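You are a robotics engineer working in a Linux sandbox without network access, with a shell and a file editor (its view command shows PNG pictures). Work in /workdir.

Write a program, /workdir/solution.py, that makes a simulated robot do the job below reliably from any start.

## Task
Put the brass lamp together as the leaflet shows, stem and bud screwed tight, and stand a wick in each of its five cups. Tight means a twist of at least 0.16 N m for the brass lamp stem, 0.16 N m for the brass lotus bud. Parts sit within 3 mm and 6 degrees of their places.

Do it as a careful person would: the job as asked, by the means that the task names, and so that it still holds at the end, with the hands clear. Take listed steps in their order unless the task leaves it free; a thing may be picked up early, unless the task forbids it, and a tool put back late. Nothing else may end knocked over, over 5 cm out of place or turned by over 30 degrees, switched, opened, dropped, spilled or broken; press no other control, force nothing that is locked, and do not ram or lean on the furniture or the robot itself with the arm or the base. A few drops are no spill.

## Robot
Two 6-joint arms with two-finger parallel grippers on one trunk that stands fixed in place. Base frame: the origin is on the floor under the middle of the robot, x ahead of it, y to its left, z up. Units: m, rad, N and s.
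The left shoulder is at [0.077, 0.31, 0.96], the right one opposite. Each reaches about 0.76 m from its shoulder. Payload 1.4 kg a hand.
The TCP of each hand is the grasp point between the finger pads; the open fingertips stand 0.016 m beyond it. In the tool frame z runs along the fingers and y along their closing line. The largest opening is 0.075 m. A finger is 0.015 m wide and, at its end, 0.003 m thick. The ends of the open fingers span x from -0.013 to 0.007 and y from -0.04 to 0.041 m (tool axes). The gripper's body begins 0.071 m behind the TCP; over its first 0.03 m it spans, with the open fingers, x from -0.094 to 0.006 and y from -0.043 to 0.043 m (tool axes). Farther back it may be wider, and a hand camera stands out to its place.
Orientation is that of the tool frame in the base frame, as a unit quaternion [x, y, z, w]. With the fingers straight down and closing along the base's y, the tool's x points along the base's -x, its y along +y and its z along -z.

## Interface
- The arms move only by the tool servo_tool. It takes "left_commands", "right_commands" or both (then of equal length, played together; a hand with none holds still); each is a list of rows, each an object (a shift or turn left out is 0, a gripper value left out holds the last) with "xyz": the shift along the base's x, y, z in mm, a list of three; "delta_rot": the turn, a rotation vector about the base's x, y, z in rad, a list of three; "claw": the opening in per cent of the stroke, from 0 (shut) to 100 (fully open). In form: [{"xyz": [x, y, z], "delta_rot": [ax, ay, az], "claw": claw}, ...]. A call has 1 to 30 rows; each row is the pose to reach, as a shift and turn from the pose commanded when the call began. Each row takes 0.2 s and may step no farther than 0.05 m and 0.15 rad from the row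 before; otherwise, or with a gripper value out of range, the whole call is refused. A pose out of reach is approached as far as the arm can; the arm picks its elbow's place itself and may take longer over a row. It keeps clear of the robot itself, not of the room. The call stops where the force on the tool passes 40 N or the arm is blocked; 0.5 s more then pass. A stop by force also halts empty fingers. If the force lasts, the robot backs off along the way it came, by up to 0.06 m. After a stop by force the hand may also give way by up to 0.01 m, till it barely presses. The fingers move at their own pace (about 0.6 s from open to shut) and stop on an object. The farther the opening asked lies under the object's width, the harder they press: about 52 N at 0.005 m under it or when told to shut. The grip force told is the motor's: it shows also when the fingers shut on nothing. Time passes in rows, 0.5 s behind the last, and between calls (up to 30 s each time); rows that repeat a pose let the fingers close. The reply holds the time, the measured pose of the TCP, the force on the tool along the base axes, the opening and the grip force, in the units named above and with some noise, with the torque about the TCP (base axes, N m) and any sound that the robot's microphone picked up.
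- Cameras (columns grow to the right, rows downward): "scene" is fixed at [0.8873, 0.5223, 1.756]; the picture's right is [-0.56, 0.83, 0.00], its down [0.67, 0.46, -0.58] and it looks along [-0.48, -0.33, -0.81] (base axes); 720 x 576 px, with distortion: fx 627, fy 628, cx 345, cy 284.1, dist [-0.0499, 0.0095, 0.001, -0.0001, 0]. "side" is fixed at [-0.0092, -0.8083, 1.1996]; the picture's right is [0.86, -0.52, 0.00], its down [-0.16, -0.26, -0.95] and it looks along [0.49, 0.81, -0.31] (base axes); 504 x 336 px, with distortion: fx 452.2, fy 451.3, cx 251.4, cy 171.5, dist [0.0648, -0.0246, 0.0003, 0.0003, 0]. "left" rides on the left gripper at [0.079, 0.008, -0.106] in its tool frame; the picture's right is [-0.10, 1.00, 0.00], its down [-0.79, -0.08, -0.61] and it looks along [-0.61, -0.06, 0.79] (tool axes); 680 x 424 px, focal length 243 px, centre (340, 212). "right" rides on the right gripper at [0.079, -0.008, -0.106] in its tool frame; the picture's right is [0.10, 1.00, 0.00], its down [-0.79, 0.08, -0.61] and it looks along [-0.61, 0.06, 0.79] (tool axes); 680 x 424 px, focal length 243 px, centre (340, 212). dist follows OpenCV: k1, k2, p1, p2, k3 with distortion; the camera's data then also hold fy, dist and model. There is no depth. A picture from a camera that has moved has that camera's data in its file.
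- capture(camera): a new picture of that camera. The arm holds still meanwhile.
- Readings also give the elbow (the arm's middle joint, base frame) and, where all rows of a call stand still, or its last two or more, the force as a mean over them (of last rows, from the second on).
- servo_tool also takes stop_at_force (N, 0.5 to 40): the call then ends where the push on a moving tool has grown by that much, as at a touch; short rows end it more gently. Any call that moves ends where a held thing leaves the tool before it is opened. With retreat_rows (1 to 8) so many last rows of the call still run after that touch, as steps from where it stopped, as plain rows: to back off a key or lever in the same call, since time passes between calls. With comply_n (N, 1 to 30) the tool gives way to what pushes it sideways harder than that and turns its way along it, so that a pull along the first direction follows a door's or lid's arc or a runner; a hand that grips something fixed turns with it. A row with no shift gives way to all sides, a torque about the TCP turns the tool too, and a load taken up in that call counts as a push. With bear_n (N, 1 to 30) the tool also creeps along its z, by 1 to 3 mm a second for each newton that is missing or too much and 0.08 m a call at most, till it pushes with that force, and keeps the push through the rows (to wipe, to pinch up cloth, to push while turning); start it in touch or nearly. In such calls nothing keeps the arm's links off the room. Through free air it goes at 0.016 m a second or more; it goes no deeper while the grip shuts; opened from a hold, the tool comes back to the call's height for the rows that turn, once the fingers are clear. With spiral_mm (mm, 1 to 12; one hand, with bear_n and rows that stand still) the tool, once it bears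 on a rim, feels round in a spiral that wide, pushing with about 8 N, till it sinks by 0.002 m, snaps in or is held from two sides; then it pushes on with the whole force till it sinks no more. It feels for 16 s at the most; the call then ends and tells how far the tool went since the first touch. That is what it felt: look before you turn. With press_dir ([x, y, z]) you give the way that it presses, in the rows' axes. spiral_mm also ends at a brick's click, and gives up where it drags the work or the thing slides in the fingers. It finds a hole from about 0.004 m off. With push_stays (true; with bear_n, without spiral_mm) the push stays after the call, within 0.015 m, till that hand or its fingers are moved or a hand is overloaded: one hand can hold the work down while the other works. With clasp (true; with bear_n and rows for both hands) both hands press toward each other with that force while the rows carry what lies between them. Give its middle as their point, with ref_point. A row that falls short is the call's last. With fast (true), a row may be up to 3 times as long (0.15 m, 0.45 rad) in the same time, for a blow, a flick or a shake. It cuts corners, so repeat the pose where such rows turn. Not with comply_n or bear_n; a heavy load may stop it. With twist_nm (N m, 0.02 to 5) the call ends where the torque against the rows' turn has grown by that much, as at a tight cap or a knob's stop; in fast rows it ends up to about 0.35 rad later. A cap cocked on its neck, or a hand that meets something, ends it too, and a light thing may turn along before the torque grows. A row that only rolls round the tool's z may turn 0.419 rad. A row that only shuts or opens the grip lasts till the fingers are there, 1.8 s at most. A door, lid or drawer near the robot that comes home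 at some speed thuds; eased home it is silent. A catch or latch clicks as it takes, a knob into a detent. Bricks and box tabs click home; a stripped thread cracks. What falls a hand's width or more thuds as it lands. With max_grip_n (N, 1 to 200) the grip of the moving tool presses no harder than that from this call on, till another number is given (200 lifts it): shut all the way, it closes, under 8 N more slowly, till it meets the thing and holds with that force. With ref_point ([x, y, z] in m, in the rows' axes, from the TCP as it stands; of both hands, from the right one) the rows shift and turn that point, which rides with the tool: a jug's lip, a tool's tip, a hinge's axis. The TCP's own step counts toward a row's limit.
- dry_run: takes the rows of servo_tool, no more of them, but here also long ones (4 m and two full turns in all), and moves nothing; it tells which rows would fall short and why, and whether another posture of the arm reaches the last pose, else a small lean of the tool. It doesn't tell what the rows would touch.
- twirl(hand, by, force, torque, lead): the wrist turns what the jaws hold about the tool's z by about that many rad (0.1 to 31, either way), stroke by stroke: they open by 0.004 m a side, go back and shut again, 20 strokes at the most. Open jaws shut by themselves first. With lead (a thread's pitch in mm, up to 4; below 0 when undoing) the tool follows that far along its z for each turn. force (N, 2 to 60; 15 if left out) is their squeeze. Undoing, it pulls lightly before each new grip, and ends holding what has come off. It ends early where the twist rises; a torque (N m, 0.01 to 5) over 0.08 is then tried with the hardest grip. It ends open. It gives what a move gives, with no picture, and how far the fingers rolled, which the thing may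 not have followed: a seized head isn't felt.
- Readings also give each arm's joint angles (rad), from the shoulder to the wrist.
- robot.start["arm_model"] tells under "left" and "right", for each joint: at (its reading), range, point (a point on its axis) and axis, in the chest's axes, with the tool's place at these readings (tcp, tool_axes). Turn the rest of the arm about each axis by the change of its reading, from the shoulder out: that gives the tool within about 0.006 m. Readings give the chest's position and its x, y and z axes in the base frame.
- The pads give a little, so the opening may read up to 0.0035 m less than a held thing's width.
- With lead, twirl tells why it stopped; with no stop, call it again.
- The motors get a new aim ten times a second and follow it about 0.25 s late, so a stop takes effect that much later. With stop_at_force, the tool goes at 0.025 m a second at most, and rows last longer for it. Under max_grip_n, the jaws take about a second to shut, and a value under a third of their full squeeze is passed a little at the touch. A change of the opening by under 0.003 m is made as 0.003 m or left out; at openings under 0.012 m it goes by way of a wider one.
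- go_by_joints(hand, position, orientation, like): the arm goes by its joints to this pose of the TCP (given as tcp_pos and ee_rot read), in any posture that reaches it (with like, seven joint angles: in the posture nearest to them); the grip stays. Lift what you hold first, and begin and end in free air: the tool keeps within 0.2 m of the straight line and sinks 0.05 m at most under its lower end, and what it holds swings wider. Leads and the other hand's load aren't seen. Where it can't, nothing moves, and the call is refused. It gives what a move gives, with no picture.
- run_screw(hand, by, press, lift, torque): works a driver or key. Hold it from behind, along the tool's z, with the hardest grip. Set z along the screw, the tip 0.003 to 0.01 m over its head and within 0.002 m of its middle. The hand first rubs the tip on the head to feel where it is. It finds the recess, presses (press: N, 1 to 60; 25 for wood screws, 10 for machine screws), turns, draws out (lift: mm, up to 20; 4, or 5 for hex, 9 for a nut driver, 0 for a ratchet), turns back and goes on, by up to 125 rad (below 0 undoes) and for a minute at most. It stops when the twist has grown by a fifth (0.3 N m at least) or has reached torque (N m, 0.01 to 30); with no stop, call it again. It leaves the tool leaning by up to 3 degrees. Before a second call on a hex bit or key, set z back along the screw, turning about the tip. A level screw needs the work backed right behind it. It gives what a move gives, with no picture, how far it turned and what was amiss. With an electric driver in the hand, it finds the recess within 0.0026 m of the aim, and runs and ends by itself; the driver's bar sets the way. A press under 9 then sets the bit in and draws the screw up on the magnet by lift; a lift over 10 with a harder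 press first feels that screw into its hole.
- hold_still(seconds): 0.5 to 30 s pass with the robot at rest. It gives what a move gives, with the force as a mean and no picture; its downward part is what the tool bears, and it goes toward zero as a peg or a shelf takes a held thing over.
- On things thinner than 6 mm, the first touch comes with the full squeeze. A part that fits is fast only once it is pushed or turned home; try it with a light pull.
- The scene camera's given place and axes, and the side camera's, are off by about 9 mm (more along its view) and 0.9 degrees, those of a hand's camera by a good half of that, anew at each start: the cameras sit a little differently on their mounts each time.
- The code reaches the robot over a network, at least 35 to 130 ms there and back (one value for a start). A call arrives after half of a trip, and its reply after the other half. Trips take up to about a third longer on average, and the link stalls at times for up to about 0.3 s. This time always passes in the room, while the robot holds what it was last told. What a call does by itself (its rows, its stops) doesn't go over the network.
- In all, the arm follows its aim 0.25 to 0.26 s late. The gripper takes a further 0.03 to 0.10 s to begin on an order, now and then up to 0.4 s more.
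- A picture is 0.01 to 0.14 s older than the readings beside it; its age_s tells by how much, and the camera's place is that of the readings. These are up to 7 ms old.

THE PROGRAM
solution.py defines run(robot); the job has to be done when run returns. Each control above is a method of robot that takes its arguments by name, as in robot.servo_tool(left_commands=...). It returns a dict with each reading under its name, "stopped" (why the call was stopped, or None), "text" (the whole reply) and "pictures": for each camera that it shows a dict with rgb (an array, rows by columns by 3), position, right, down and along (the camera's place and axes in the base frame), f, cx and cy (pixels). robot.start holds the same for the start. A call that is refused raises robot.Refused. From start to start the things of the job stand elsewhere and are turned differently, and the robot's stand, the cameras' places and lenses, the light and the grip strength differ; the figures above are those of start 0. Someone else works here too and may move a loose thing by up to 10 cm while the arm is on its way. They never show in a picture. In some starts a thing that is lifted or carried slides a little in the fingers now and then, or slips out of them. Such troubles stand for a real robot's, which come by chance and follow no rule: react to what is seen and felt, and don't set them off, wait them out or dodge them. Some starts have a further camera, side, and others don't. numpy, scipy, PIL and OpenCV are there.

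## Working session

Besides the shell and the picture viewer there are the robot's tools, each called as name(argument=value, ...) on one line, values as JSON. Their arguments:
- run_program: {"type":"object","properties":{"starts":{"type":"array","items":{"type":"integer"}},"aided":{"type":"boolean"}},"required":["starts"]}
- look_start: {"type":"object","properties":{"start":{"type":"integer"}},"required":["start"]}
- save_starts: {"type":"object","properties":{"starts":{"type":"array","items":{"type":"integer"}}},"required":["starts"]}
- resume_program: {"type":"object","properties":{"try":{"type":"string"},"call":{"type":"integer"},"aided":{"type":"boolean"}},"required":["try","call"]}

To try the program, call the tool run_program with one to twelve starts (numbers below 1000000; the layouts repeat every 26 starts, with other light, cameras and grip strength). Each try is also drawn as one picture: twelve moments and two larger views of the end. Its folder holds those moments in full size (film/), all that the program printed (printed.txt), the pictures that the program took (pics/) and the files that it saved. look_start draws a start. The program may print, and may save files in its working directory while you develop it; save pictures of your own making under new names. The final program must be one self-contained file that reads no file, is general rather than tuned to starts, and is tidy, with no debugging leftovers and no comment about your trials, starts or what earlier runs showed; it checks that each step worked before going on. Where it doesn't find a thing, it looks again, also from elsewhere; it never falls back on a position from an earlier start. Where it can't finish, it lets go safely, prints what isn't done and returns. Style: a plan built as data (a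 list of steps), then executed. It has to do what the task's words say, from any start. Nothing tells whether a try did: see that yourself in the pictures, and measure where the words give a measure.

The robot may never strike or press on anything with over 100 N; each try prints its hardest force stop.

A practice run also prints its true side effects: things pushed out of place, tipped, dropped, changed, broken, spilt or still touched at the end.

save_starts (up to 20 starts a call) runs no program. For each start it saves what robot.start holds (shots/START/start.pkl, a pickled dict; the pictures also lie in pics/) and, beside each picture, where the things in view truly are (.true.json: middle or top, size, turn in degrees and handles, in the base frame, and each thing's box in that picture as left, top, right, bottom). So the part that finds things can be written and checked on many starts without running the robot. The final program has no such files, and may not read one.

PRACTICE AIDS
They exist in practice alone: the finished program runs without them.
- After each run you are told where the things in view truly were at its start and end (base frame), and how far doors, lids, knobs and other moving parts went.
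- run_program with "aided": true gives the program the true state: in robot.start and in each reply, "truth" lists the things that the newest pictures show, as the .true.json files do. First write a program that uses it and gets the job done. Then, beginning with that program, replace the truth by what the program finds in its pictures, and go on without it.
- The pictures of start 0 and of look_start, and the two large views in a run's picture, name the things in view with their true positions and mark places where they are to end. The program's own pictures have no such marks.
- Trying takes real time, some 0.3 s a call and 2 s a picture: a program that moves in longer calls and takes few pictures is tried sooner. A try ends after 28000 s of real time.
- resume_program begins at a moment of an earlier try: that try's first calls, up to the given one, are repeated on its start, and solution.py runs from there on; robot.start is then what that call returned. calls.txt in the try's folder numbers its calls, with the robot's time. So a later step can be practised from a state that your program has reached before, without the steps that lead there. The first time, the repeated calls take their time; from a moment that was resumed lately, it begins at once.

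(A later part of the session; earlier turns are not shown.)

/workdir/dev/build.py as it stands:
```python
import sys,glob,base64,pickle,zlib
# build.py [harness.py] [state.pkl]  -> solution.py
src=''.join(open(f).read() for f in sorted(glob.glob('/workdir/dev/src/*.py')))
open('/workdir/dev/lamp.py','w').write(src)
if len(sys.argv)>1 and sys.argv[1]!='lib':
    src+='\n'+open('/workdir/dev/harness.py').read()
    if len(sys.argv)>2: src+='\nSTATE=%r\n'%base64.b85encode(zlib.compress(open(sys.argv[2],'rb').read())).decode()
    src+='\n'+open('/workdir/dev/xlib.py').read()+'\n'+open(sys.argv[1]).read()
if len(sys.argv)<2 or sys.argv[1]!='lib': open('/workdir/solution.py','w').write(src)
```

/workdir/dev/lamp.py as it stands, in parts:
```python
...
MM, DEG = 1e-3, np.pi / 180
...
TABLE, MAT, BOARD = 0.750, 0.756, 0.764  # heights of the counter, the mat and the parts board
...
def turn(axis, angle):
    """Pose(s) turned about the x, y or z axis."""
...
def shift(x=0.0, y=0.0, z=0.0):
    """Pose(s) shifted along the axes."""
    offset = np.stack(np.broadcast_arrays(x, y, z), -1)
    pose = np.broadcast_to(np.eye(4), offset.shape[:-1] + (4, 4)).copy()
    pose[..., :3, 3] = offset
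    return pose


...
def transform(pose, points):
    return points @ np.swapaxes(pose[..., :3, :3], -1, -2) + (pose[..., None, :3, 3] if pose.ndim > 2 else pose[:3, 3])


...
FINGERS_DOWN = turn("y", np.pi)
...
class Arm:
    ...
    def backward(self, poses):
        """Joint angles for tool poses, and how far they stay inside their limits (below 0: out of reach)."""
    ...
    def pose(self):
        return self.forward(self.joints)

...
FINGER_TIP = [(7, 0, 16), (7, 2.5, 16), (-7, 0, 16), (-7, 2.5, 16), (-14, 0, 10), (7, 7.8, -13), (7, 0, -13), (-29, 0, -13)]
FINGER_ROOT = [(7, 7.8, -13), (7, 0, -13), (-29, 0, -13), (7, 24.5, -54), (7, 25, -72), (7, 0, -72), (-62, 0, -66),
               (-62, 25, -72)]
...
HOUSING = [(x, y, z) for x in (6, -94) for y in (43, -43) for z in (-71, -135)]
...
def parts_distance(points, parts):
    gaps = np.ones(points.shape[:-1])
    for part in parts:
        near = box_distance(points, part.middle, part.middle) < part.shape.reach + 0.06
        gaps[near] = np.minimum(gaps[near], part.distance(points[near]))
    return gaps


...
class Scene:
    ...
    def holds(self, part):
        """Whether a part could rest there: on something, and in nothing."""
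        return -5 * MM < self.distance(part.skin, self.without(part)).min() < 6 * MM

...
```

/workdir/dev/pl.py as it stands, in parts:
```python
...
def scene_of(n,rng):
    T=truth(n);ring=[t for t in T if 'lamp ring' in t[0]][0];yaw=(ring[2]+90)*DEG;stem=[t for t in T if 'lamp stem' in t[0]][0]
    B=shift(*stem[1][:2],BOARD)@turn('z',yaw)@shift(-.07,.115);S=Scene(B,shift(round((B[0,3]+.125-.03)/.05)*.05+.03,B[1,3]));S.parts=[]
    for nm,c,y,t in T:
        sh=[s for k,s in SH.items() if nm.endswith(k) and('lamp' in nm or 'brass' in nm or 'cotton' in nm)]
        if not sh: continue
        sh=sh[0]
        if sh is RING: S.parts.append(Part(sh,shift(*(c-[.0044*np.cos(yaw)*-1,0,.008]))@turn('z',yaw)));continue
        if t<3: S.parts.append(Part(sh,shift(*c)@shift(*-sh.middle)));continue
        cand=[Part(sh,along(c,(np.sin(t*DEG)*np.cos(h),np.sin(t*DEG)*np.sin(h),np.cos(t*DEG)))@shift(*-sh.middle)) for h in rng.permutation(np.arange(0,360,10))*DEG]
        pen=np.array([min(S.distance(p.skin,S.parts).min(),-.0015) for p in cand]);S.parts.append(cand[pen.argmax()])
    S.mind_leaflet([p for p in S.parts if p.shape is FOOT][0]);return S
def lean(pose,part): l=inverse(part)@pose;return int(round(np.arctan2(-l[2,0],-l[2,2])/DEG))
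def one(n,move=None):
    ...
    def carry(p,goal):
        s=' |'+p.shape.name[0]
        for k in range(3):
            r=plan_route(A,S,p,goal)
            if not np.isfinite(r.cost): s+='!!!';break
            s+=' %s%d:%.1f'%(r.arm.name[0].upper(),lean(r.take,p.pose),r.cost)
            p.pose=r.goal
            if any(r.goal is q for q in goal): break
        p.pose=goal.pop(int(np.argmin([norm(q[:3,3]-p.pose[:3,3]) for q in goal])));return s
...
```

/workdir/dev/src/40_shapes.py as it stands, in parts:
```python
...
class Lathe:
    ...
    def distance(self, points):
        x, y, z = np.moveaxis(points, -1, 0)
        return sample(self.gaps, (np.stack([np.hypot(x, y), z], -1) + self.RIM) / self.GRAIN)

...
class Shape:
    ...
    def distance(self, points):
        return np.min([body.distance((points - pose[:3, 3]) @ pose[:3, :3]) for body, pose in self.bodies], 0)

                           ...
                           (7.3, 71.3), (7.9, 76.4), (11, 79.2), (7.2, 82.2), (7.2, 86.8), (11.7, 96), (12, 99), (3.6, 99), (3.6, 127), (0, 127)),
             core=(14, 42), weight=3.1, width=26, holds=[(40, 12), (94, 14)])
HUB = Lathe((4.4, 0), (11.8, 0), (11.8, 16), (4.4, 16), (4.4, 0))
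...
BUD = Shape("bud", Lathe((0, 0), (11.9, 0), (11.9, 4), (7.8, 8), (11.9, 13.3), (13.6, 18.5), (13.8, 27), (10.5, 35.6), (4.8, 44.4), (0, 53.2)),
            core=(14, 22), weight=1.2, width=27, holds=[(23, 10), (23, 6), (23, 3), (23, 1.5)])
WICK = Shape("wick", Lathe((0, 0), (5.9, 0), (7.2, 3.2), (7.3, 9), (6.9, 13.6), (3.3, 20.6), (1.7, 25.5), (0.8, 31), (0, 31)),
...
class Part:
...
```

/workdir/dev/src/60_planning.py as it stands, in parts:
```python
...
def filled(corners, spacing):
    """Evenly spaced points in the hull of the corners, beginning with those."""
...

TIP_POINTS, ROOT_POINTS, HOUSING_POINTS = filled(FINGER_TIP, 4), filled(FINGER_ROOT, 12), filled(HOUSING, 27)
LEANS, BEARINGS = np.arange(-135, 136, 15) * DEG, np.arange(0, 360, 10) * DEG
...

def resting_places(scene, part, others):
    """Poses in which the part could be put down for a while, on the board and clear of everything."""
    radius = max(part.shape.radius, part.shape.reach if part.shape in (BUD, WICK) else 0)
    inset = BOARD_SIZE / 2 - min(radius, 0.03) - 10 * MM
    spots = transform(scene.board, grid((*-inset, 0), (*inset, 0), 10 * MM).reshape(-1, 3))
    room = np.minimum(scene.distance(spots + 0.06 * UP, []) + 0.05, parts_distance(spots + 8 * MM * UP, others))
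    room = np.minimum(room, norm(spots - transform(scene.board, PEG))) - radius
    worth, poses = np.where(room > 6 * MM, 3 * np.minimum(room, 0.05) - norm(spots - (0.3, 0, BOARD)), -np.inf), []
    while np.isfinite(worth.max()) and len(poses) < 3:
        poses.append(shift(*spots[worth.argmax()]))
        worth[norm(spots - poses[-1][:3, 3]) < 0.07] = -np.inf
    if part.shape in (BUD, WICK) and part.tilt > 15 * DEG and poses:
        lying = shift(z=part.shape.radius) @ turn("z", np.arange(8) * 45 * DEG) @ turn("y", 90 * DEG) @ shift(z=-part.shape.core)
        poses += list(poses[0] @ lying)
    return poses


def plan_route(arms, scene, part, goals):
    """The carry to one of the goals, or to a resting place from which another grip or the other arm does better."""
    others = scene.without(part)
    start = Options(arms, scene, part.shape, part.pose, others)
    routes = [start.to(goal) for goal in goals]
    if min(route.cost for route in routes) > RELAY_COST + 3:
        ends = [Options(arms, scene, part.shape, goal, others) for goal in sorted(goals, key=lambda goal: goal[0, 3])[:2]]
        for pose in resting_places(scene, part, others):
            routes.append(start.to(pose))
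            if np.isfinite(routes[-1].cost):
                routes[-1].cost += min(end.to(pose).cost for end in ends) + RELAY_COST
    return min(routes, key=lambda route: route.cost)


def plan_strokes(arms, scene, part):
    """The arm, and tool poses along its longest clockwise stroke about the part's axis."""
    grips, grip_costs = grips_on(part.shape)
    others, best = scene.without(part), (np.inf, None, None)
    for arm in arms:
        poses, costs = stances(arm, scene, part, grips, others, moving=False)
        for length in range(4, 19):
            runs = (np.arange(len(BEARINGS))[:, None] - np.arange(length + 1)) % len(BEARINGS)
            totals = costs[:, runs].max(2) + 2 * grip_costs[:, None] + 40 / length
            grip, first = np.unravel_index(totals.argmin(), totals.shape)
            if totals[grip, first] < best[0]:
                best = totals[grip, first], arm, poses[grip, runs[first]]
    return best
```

```bash
cd /workdir/dev && python - <<'E'
p='src/60_planning.py';s=open(p).read()
a=s.index('TIP_POINTS, ROOT');b=s.index('def resting_places(')
s=s[:a]+'''HAND_SPHERES = np.array(  # centre and radius in mm, and the finger that each rides on
    [(x, finger * y, z, radius, finger) for finger in (1, -1)
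     for body, spacing, radius in ((FINGER_TIP, 4.5, 0), (FINGER_ROOT, 12, 2)) for x, y, z in filled(body, spacing)]
    + [(*point, 7, 0) for point in filled(HOUSING, 27)] + [(20, 0, -115, 27, 0), (50, 0, -115, 27, 0)])
LEANS, BEARINGS = np.arange(-135, 136, 15) * DEG, np.arange(0, 360, 10) * DEG
FINGER_ROOM = 10 * MM  # the jaws open by this much more than a part is wide
RUN_UP, LIFT = 50 * MM, 40 * MM  # the straight stretches of the empty and of the loaded hand
RELAY_COST = 4.0


def arm_spheres(arm, joints, opening, load=np.zeros((0, 3))):
    """Centres and radii of spheres that cover the hand, its camera, its load (tool-frame points) and the forearm."""
    frames = arm.frames(joints)
    camera = transform(arm.mount, np.array([(-15, 0, -8), (0, 0, -8), (15, 0, -8)]) * MM)
    tool, (elbow, wrist, hand) = frames[-1], (frames[k][..., None, :3, 3] for k in (2, 3, 4))
    spread = HAND_SPHERES[:, 4:] * (tool[..., :3, 1] * np.reshape(opening, (-1, 1)) / 2)[..., None, :]
    centres = [transform(tool, HAND_SPHERES[:, :3] * MM) + spread, transform(tool, camera), transform(tool, load),
               hand, wrist + (elbow - wrist) * np.linspace(0, 1, 6)[:, None]]
    return np.concatenate(centres, -2), MM * np.r_[HAND_SPHERES[:, 3], [14] * 3, [0] * len(load), [45] * 7]


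def grip_table(*rows):
    """Ways to hold a part: the tool's pose in the part's frame, the width between the pads, and how poor the grip is."""
    return np.rec.array(list(rows), dtype=[("pose", float, (4, 4)), ("width", float), ("cost", float)])


def grips_on(shape):
    rows = []
    for height, beyond in shape.holds:
        cost = (2.7 * MM / beyond) ** 2 + ((height - shape.holds[0, 0]) / shape.height) ** 2
        for aside in (-4 * MM, 0, 4 * MM):
            pad = FINGERS_DOWN @ shift(aside, 0, beyond - 16 * MM)
            rows += [(shift(z=height) @ turn("y", -lean) @ pad, shape.width, cost + 100 * abs(aside) + 0.5 * (lean - 0.2) ** 2) for lean in LEANS]
    if shape is BUD:  # end to end, where its sides can't be reached
        rows += [(shift(*shape.middle) @ turn("x", way * 90 * DEG) @ FINGERS_DOWN @ shift(z=-12 * MM), shape.height, 3.0) for way in (1, -1)]
    return grip_table(*rows)


def stances(arm, scene, part, grips, others, moving=True):
    """Tool poses round the part, for each grip and bearing, and their costs (infinite where they won't do)."""
    poses = part.pose @ turn("z", BEARINGS) @ grips.pose[:, None]
    path = [poses] + [pose for share in (1, 0.4) if moving for pose in (poses @ shift(z=-share * RUN_UP), shift(z=share * LIFT) @ poses)]
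    joints, slack = arm.backward(np.array(path))
    slack = slack.min(0)
    able = (slack > 0.04) & (transform(poses, np.r_[[arm.mount[:3, 3]], np.array(HOUSING) * MM])[..., 2].min(-1) > TABLE)
    room, neighbours = np.ones((2, *able.shape))
    for stage in joints:
        centres, radii = arm_spheres(arm, stage[able], grips.width[able.nonzero()[0]] + FINGER_ROOM)
        room[able] = np.minimum(room[able], (scene.distance(centres, [part]) - radii).min(-1))
        neighbours[able] = np.minimum(neighbours[able], (parts_distance(centres, others) - radii).min(-1))
        able &= (room > -1.5 * MM) & (neighbours > 0)  # a fingertip may brush the ground
    short = lambda value, enough: np.maximum(1 - value / enough, 0) ** 2
    costs = 3 * short(room, 3 * MM) + 2 * short(neighbours, 12 * MM) + 1.5 * short(slack, 0.4) + 0.15 * (joints[0, ..., 4:] ** 2).sum(-1)
    return poses, np.where(able, costs, np.inf)


def best_stances(arm, scene, part, grips, others):
    poses, costs = stances(arm, scene, part, grips, others)
    return poses[np.arange(len(grips)), costs.argmin(1)], costs.min(1)


@dataclass
class Route:
    """One carry: which arm takes the part at which tool pose, and where it puts it."""
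    cost: float
    arm: Arm = None
    width: float = 0.0
    take: np.ndarray = None
    goal: np.ndarray = None
    give: np.ndarray = None


class Options:
    """The grips with which the arms can hold a part where it is, and the best tool pose for each."""

    def __init__(self, arms, scene, part, others):
        self.scene, self.shape, self.others, self.grips = scene, part.shape, others, grips_on(part.shape)
        self.choices = {arm: best_stances(arm, scene, part, self.grips, others) for arm in arms}

    def to(self, goal):
        best = Route(np.inf)
        for arm, (takes, costs) in self.choices.items():
            costs = costs + self.grips.cost
            for batch in np.array_split(np.argsort(costs), len(costs) // 20 + 1):
                if costs[batch[0]] < best.cost - 0.2:
                    gives, more = best_stances(arm, self.scene, Part(self.shape, goal), self.grips[batch], self.others)
                    k = (costs[batch] + more).argmin()
                    route = Route(costs[batch[k]] + more[k], arm, self.grips.width[batch[k]], takes[batch[k]], goal, gives[k])
                    best = min(best, route, key=lambda route: route.cost)
        return best


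'''+s[b:]
s=s.replace("Options(arms, scene, part.shape, part.pose, others)","Options(arms, scene, part, others)").replace("Options(arms, scene, part.shape, goal, others)","Options(arms, scene, Part(part.shape, goal), others)")
s=s.replace("grips, grip_costs = grips_on(part.shape)\n    others, best","grips = grips_on(part.shape)\n    others, best").replace("2 * grip_costs[:, None]","2 * grips.cost[:, None]")
open(p,'w').write(s)
p='src/40_shapes.py';s=open(p).read()
s=s.replace("(23, 3), (23, 1.5)]","(23, 3), (23, 1.5), (7, 5)]").replace("holds=[(40, 12), (94, 14)]","holds=[(94, 14), (40, 12)]")
open(p,'w').write(s)
s=open('pl.py').read()
s=s.replace("yaw=(ring[2]+90)*DEG;","yaw=(ring[2]+90)*DEG*(n!=12);").replace("s+=' %s%d:%.1f'%(r.arm.name[0].upper(),lean(r.take,p.pose),r.cost)","s+=' %s%d%s:%.1f'%(r.arm.name[0].upper(),lean(r.take,p.pose),'ax'*int(r.width>.04),r.cost)")
open('pl.py','w').write(s)
E
python build.py lib;export OMP_NUM_THREADS=1 OPENBLAS_NUM_THREADS=1; time python pl.py | sed -E 's/ \|w [LR](15|30|45):[23]\.[0-9]//g; s/ \|[dsr] [LR][0-9]+:[01]\.[0-9]//g'
```

```text
 0 (L15 x110) |b R90:1.0 (L30 x70) |w R45:4.5 |w R60:2.7 t5
 1 (L15 x120) |b R90:1.8 (L15 x160) |w L-45:8.9[94] t13
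 2 (L-15 x130) |b R90:3.8 (L15 x170) |w R90:3.5[99] t7
 3 (L0 x180) |b R75:6.8 (L15 x160) |w R90:3.3[91] t7
 4 (L-15 x140) |b!!! (L15 x180) |w R90:3.2[91] |w L90:4.6[91] |w R45:4.2 t8
 5 (L15 x130) |b L-45:1.2 (L15 x180) t10
 6 (L30 x90) |b R90:1.1 (L15 x110) |w R105:9.9[73] |w R105:7.9[71] t10
 7 (L15 x120) |b R90:1.0 (L15 x160) |w R105:4.8[58] |w R90:12.8[75] t8
 8 (L0 x150) |b R75:0.9 (L15 x180) |w R90:3.2[94][30] t8
 9 (R60 x110) |b R6ax:8.3 R45:0.9 (R60 x110) |w L-45:6.8[99] |w R45:8.3[37] |w R60:2.8 t10
10 (R45 x120) |b R45:1.1 (L15 x170) |w R90:4.3[94][22] t8
11 (R60 x100) |b R90:1.0 (L15 x160) |w R90:3.1[91] |w L60:2.7 |w R60:2.9 t7
12 (R75 x110) |b R60:0.9 (R75 x100) |w R90:3.8[99] t6
13 (L0 x180) |b R45:0.6 (L15 x170) |w R90:3.4[94] t9
14 (L30 x100) |b R90:1.4 (L15 x120) |w!!![94] t7
15 (L30 x80) |b R90:1.4 (L45 x80) |w L30:6.2[25] t7
16 (L-15 x150) |b R75:0.8 (L15 x180) |w R-45:5.0[91] |w R90:3.2[94] t6
17 (L30 x100) |b L-45:3.0 (L15 x130) |w L-45:4.4[94] |w L90:4.0[94] |w R105:4.0[59] t6
18 (L15 x120) |b R60:1.9 (L15 x150) |w R90:3.2[94][30] t6
19 (L15 x120) |b R-45:5.1 L15:0.1 (L15 x180) |w R90:3.4[91] |w R30:7.4 L15:2.1[21] t17
20 (R60 x100) |b R-45:5.1 L30:0.1 (R60 x100) |w R135:10.5 R90:2.9[91] t12
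21 (R75 x110) |b R60:2.2 (L15 x150) |w L90:4.4[94] |w R45:4.7 |w R60:2.8 |w R60:3.1 t6
22 (R75 x100) |b R90:1.4 (R75 x100) |w R90:3.1[91] |w L45:6.9 t6
23 (L-15 x150) |b L-45:1.2 (L15 x170) |w R-75:7.2[91] t12
24 (L0 x180) |b R75:0.9 (L15 x160) |w R-75:8.2[99] |w R-105:18.2 R90:3.2[94] t12
25 (L30 x100) |b R75:0.9 (L15 x170) |w R90:3.2[94] |w L90:7.0[94] t10
real	1m57.700s
user	3m41.484s
sys	0m2.962s
```

```bash
cd /workdir && wc -l dev/src/*.py && cat dev/src/00_head.py dev/src/10_arm.py
```

```text
  106 dev/src/00_head.py
  182 dev/src/10_arm.py
  129 dev/src/20_view.py
  159 dev/src/30_calibration.py
  185 dev/src/40_shapes.py
  176 dev/src/50_scene.py
  150 dev/src/60_planning.py
 1087 total
"""Assemble the five-wick brass lamp: foot, dish, stem, ring, bud and five wicks.

The arms' readings are some millimetres and degrees off, so each hand first calibrates
itself against the counter with its own camera.  Parts are then found by fitting their
outlines in pictures, looked at again before each grip and in the hand before each
placing, and every step is checked.  Poses are 4x4 matrices in the base frame; units are
m, rad and N.
"""
from dataclasses import dataclass, field
from functools import cached_property
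from itertools import combinations

import cv2
import numpy as np
from scipy import linalg, ndimage
from scipy.optimize import linear_sum_assignment
from scipy.sparse.csgraph import shortest_path
from scipy.spatial.transform import Rotation

MM, DEG = 1e-3, np.pi / 180
UP = np.array([0.0, 0.0, 1.0])
TABLE, MAT, BOARD = 0.750, 0.756, 0.764  # heights of the counter, the mat and the parts board


class Trouble(Exception):
    """Something did not work out; the step may be tried afresh."""


def note(*words):
    """Hook for tracing."""


# ---------------------------------------------------------------- geometry

def turn(axis, angle):
    """Pose(s) turned about the x, y or z axis."""
    angle = np.asarray(angle, float)
    i, j = {"x": (1, 2), "y": (2, 0), "z": (0, 1)}[axis]
    pose = np.broadcast_to(np.eye(4), angle.shape + (4, 4)).copy()
    pose[..., i, i] = pose[..., j, j] = np.cos(angle)
    pose[..., j, i], pose[..., i, j] = np.sin(angle), -np.sin(angle)
    return pose


def shift(x=0.0, y=0.0, z=0.0):
    """Pose(s) shifted along the axes."""
    offset = np.stack(np.broadcast_arrays(x, y, z), -1)
    pose = np.broadcast_to(np.eye(4), offset.shape[:-1] + (4, 4)).copy()
    pose[..., :3, 3] = offset
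    return pose


def make_pose(position, rotation):
    pose = shift(*np.transpose(position))
    pose[..., :3, :3] = rotation
    return pose


def inverse(pose):
    return np.linalg.inv(pose)


def transform(pose, points):
    return points @ np.swapaxes(pose[..., :3, :3], -1, -2) + (pose[..., None, :3, 3] if pose.ndim > 2 else pose[:3, 3])


def nudged(pose, twist):
    """The pose shifted by twist[:3] and turned about its own origin by twist[3:]; several twists give several poses."""
    return make_pose(pose[:3, 3] + twist[..., :3], Rotation.from_rotvec(twist[..., 3:]).as_matrix() @ pose[:3, :3])


def twist_between(start, end):
    return np.r_[end[:3, 3] - start[:3, 3], Rotation.from_matrix(end[:3, :3] @ start[:3, :3].T).as_rotvec()]


def straight(start, end, step=25 * MM, turn_step=0.1):
    """Poses along the straight line from start (left out) to end."""
    twist = twist_between(start, end)
    count = int(max(norm(twist[:3]) / step, norm(twist[3:]) / turn_step)) + 1
    return nudged(start, np.linspace(0, twist, count + 1)[1:])


def norm(vectors):
    return np.linalg.norm(vectors, axis=-1)


def unit(vectors):
    return vectors / np.maximum(norm(vectors), 1e-12)[..., None]


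def cross_matrix(vectors):
    return np.cross(np.eye(3), vectors[..., None, :])


def along(position, axis):
    """A pose at this position whose z runs along the axis."""
    axis = unit(np.asarray(axis, float))
    return shift(*position) @ turn("z", np.arctan2(axis[1], axis[0])) @ turn("y", np.arccos(np.clip(axis[2], -1, 1)))


FINGERS_DOWN = turn("y", np.pi)


def tool_pose(x, y, z, yaw=0.0, pitch=0.0, roll=0.0):
    """Fingers down, leaning by pitch toward the heading yaw, rolled about their own line."""
    return shift(x, y, z) @ turn("z", yaw) @ turn("y", -np.asarray(pitch)) @ FINGERS_DOWN @ turn("z", roll)


# ---------------------------------------------------------------- arms

SHOULDER, UPPER_ARM, FOREARM, WRIST = 0.02, 0.264, (0.245, 0.06), 0.074
TCP_OFFSET = np.array([0.044, 0.0, 0.1663])
ELBOW_BEND = np.arctan2(*FOREARM)
JOINT_ZERO = np.array([0, 0, 1, 1, 1, 0]) * np.pi / 2
JOINT_AXES = [2, 1, 1, 1, 0, 2]
LINK_MASSES = np.array([0.0, 1.2, 1.0, 0.45, 0.4, 0.7])
SAG = np.array([0.0, 0.04, 0.04, 0.33, 0.5, 0.0]) * DEG  # give of each joint per N m
PLAY = np.array([0.15, 0.02, 0.03, 0.03, 0.04, 0.03]) * DEG  # half the backlash
FRICTION_LAG = np.array([4.6, 9.6, 9.9, 7.9, 7.3, 7.1]) * 1e-3  # how far a joint trails its aim
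STIFFNESS = np.array([80.0, 80.0, 80.0, 10.0, 10.0, 10.0])  # N m / rad
STAND_LEAN = shift(0.06, 0, 0.96) @ turn("y", -0.56 * DEG) @ shift(-0.06, 0, -0.96)  # the readings leave it out
MAX_OPENING = 0.075


class Arm:
    """One arm: its kinematics, its calibration, and moves given in true poses."""

    def __init__(self, robot, name):
        self.robot, self.name = robot, name
        self.side = 1 if name == "left" else -1
        self.base = np.array([0.06, 0.3 * self.side, 0.96])
        self.signs = np.array([-self.side, 1, 1, 1, self.side, -self.side])
        model = robot.start["arm_model"][name]
        limits = (np.delete(model["range"], 2, 0) - JOINT_ZERO[:, None]) * self.signs[:, None]
        self.low, self.high = limits.min(1), limits.max(1)
        self.low[2] = 0.15 - ELBOW_BEND
        self.offset, self.play, self.motors = np.zeros(6), np.zeros(6), None
        self.burden, self.burden_point = np.zeros(6), np.zeros(3)  # the wrench on the hand, and where in the tool frame
        self.take_reading(robot.start)
        self.aim = self.motors.copy()
        camera = robot.start["pictures"][name]
        axes = Rotation.from_matrix(np.array([camera["right"], camera["down"], camera["along"]]).T)
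        self.mount = inverse(self.as_read(self.motors)) @ make_pose(camera["position"], axes.as_matrix())

    def frames(self, joints):
        """The frames of the six links and of the tool."""
        a = np.moveaxis(joints, -1, 0)
        links = [STAND_LEAN @ shift(*self.base) @ turn("z", a[0]), shift(SHOULDER) @ turn("y", a[1]),
                 shift(z=UPPER_ARM) @ turn("y", a[2]), shift(FOREARM[0], 0, FOREARM[1]) @ turn("y", a[3]),
                 shift(z=-WRIST) @ turn("x", a[4]), FINGERS_DOWN @ turn("z", a[5]), shift(*TCP_OFFSET)]
        for i in range(1, 7):
            links[i] = links[i - 1] @ links[i]
        return links

    def forward(self, joints):
        return self.frames(joints)[-1]

    def as_read(self, motors):
        return inverse(STAND_LEAN) @ self.forward(motors)

    def backward(self, poses):
        """Joint angles for tool poses, and how far they stay inside their limits (below 0: out of reach)."""
        poses = inverse(STAND_LEAN) @ poses
        wrist = poses[..., :3, 3] - poses[..., :3, :3] @ TCP_OFFSET - self.base
        heading = np.arctan2(wrist[..., 1], wrist[..., 0])
        rest = turn("z", -heading) @ poses
        pitch = np.arctan2(-rest[..., 0, 2], -rest[..., 2, 2])
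        out = norm(wrist[..., :2]) - SHOULDER + WRIST * np.sin(pitch)
        rise = wrist[..., 2] + WRIST * np.cos(pitch)
        forearm = np.hypot(*FOREARM)
        cosine = (out ** 2 + rise ** 2 - UPPER_ARM ** 2 - forearm ** 2) / (2 * UPPER_ARM * forearm)
        bend = np.arccos(np.clip(cosine, -1, 1))
        shoulder = np.arctan2(out, rise) - np.arctan2(forearm * np.sin(bend), UPPER_ARM + forearm * np.cos(bend))
        elbow = bend - ELBOW_BEND
        joints = np.stack([heading, shoulder, elbow, pitch - shoulder - elbow,
                           np.arcsin(np.clip(rest[..., 1, 2], -1, 1)),
                           np.arctan2(rest[..., 1, 0], rest[..., 1, 1])], -1)
        slack = np.minimum(joints - self.offset - self.low, self.high - joints + self.offset).min(-1)
        return joints, slack

    def jacobian(self, joints, point=None):
        """Shift of a point on the hand (the TCP if none is given) and turn of the hand, per joint."""
        frames = self.frames(joints)
        point = frames[-1][:3, 3] if point is None else point
        axes = np.array([frame[:3, k] for frame, k in zip(frames, JOINT_AXES)])
        pivots = np.array([frame[:3, 3] for frame in frames[:6]])
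        return np.vstack([np.cross(axes, point - pivots).T, axes.T])

    def sag(self, joints):
        frames = self.frames(joints)
        pivots = np.array([frame[:3, 3] for frame in frames[:6]])
        centres = [pivots[0], pivots[1:3].mean(0), pivots[2:4].mean(0), pivots[4], pivots[4] + 0.035 * frames[5][:3, 2],
                   transform(frames[6], np.array([-0.04, 0, -0.09]))]
        weights = -9.8 * LINK_MASSES[:, None] * UP
        return SAG * (self.strain(joints) + [np.cross(centres[j:] - pivots[j], weights[j:]).sum(0) @ frames[j][:3, JOINT_AXES[j]]
                                             for j in range(6)])

    def strain(self, joints):
        """The torques that the burden puts on the joints."""
        return self.burden @ self.jacobian(joints, transform(self.forward(joints), self.burden_point))

    def take_reading(self, reply):
        motors = (np.delete(reply[self.name + "_joint angles"], 2) - JOINT_ZERO) * self.signs
        slope = self.jacobian(motors)[:3]
        miss = reply[self.name + "_tcp_pos"] - self.as_read(motors)[:3, 3]
        motors += slope.T @ np.linalg.solve(slope @ slope.T + 0.01 * np.eye(3), miss)
        if self.motors is not None:
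            self.pass_through(motors)
        self.motors = motors
        self.width = reply[self.name + "_grip_width"]
        self.force = np.array(reply[self.name + "_ft_force"])
        self.moment = np.array(reply[self.name + "_moment"])

    def pass_through(self, motors):
        """Follow the backlash while the motors go to these angles."""
        self.play = np.clip(self.play - (motors - self.motors), -PLAY, PLAY)
        self.motors = motors

    @property
    def joints(self):
        return self.motors + self.offset + self.sag(self.motors) + self.play

    @property
    def pose(self):
        return self.forward(self.joints)

    def send(self, aims, opening=None, **options):
        """Play joint aims as servo rows; gives the reason if the call was stopped."""
        spaced = [self.aim]
        for aim in aims:
            step = twist_between(self.forward(spaced[-1]), self.forward(aim))
            count = int(max(norm(step[:3]) / 0.044, norm(step[3:]) / 0.14)) + 1
            spaced.extend(np.linspace(spaced[-1], aim, count + 1)[1:])
        for first in range(1, len(spaced), 30):
            batch = np.array(spaced[first:first + 30])
            start = self.as_read(self.aim)
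            rows = []
            for pose in self.as_read(batch):
                twist = twist_between(start, pose)
                rows.append({"xyz": (twist[:3] / MM).tolist(), "delta_rot": twist[3:].tolist()})
                if opening is not None:
                    rows[-1]["claw"] = float(np.clip(100 * opening / MAX_OPENING, 0, 100))
            reply = self.robot.servo_tool(**{self.name + "_commands": rows}, **options)
            for aim in batch[:-1]:
                give = self.strain(aim) / STIFFNESS
                if not reply["stopped"]:
                    self.pass_through(np.clip(self.motors, aim + give - FRICTION_LAG, aim + give + FRICTION_LAG))
            self.aim = batch[-1]
            self.take_reading(reply)
            self.reply = reply
            if reply["stopped"]:
                self.aim = self.motors.copy()
                return reply["stopped"]
        return None

    def aims_for(self, path):
        """Motor aims that take the links through these true joint angles in spite of friction and play."""
        aims, before = [], self.joints
        for joints in path:
            way = np.clip((joints - before) / 1.5e-3, -1, 1)
            aims.append(joints - self.offset - self.sag(joints) - self.strain(joints) / STIFFNESS + way * (FRICTION_LAG + PLAY) - (1 - abs(way)) * self.play)
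            before = joints
        return aims

    def follow(self, poses, opening=None, **options):
        path, slack = self.backward(np.asarray(poses))
        if slack.min() < -0.02:
            raise Trouble("a pose is out of reach")
        aims = self.aims_for(path)
        return self.send(aims + aims[-1:], opening, **options)

    def settle(self, pose, tolerance=0.6 * MM, tries=6):
        """Creep onto the pose, joint by joint, till the TCP is within the tolerance."""
        goal, _ = self.backward(pose)
        pushed = np.zeros(6)
        for _ in range(tries):
            miss = twist_between(self.pose, pose)
            if norm(miss[:3]) < tolerance and norm(miss[3:]) < 12 * tolerance:
                break
            error = goal - self.joints
            way = np.sign(error) * (abs(error) > 0.9e-3)
            fresh = self.motors - self.strain(goal) / STIFFNESS + way * (abs(error) + PLAY + 0.8 * FRICTION_LAG) + abs(way) * self.play
            self.send([np.where(way * pushed > 0, self.aim + error, fresh)] * 2)
            pushed = way

    def look(self):
        rgb = self.robot.capture(camera=self.name)["pictures"][self.name]
        return View(self, rgb)
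```

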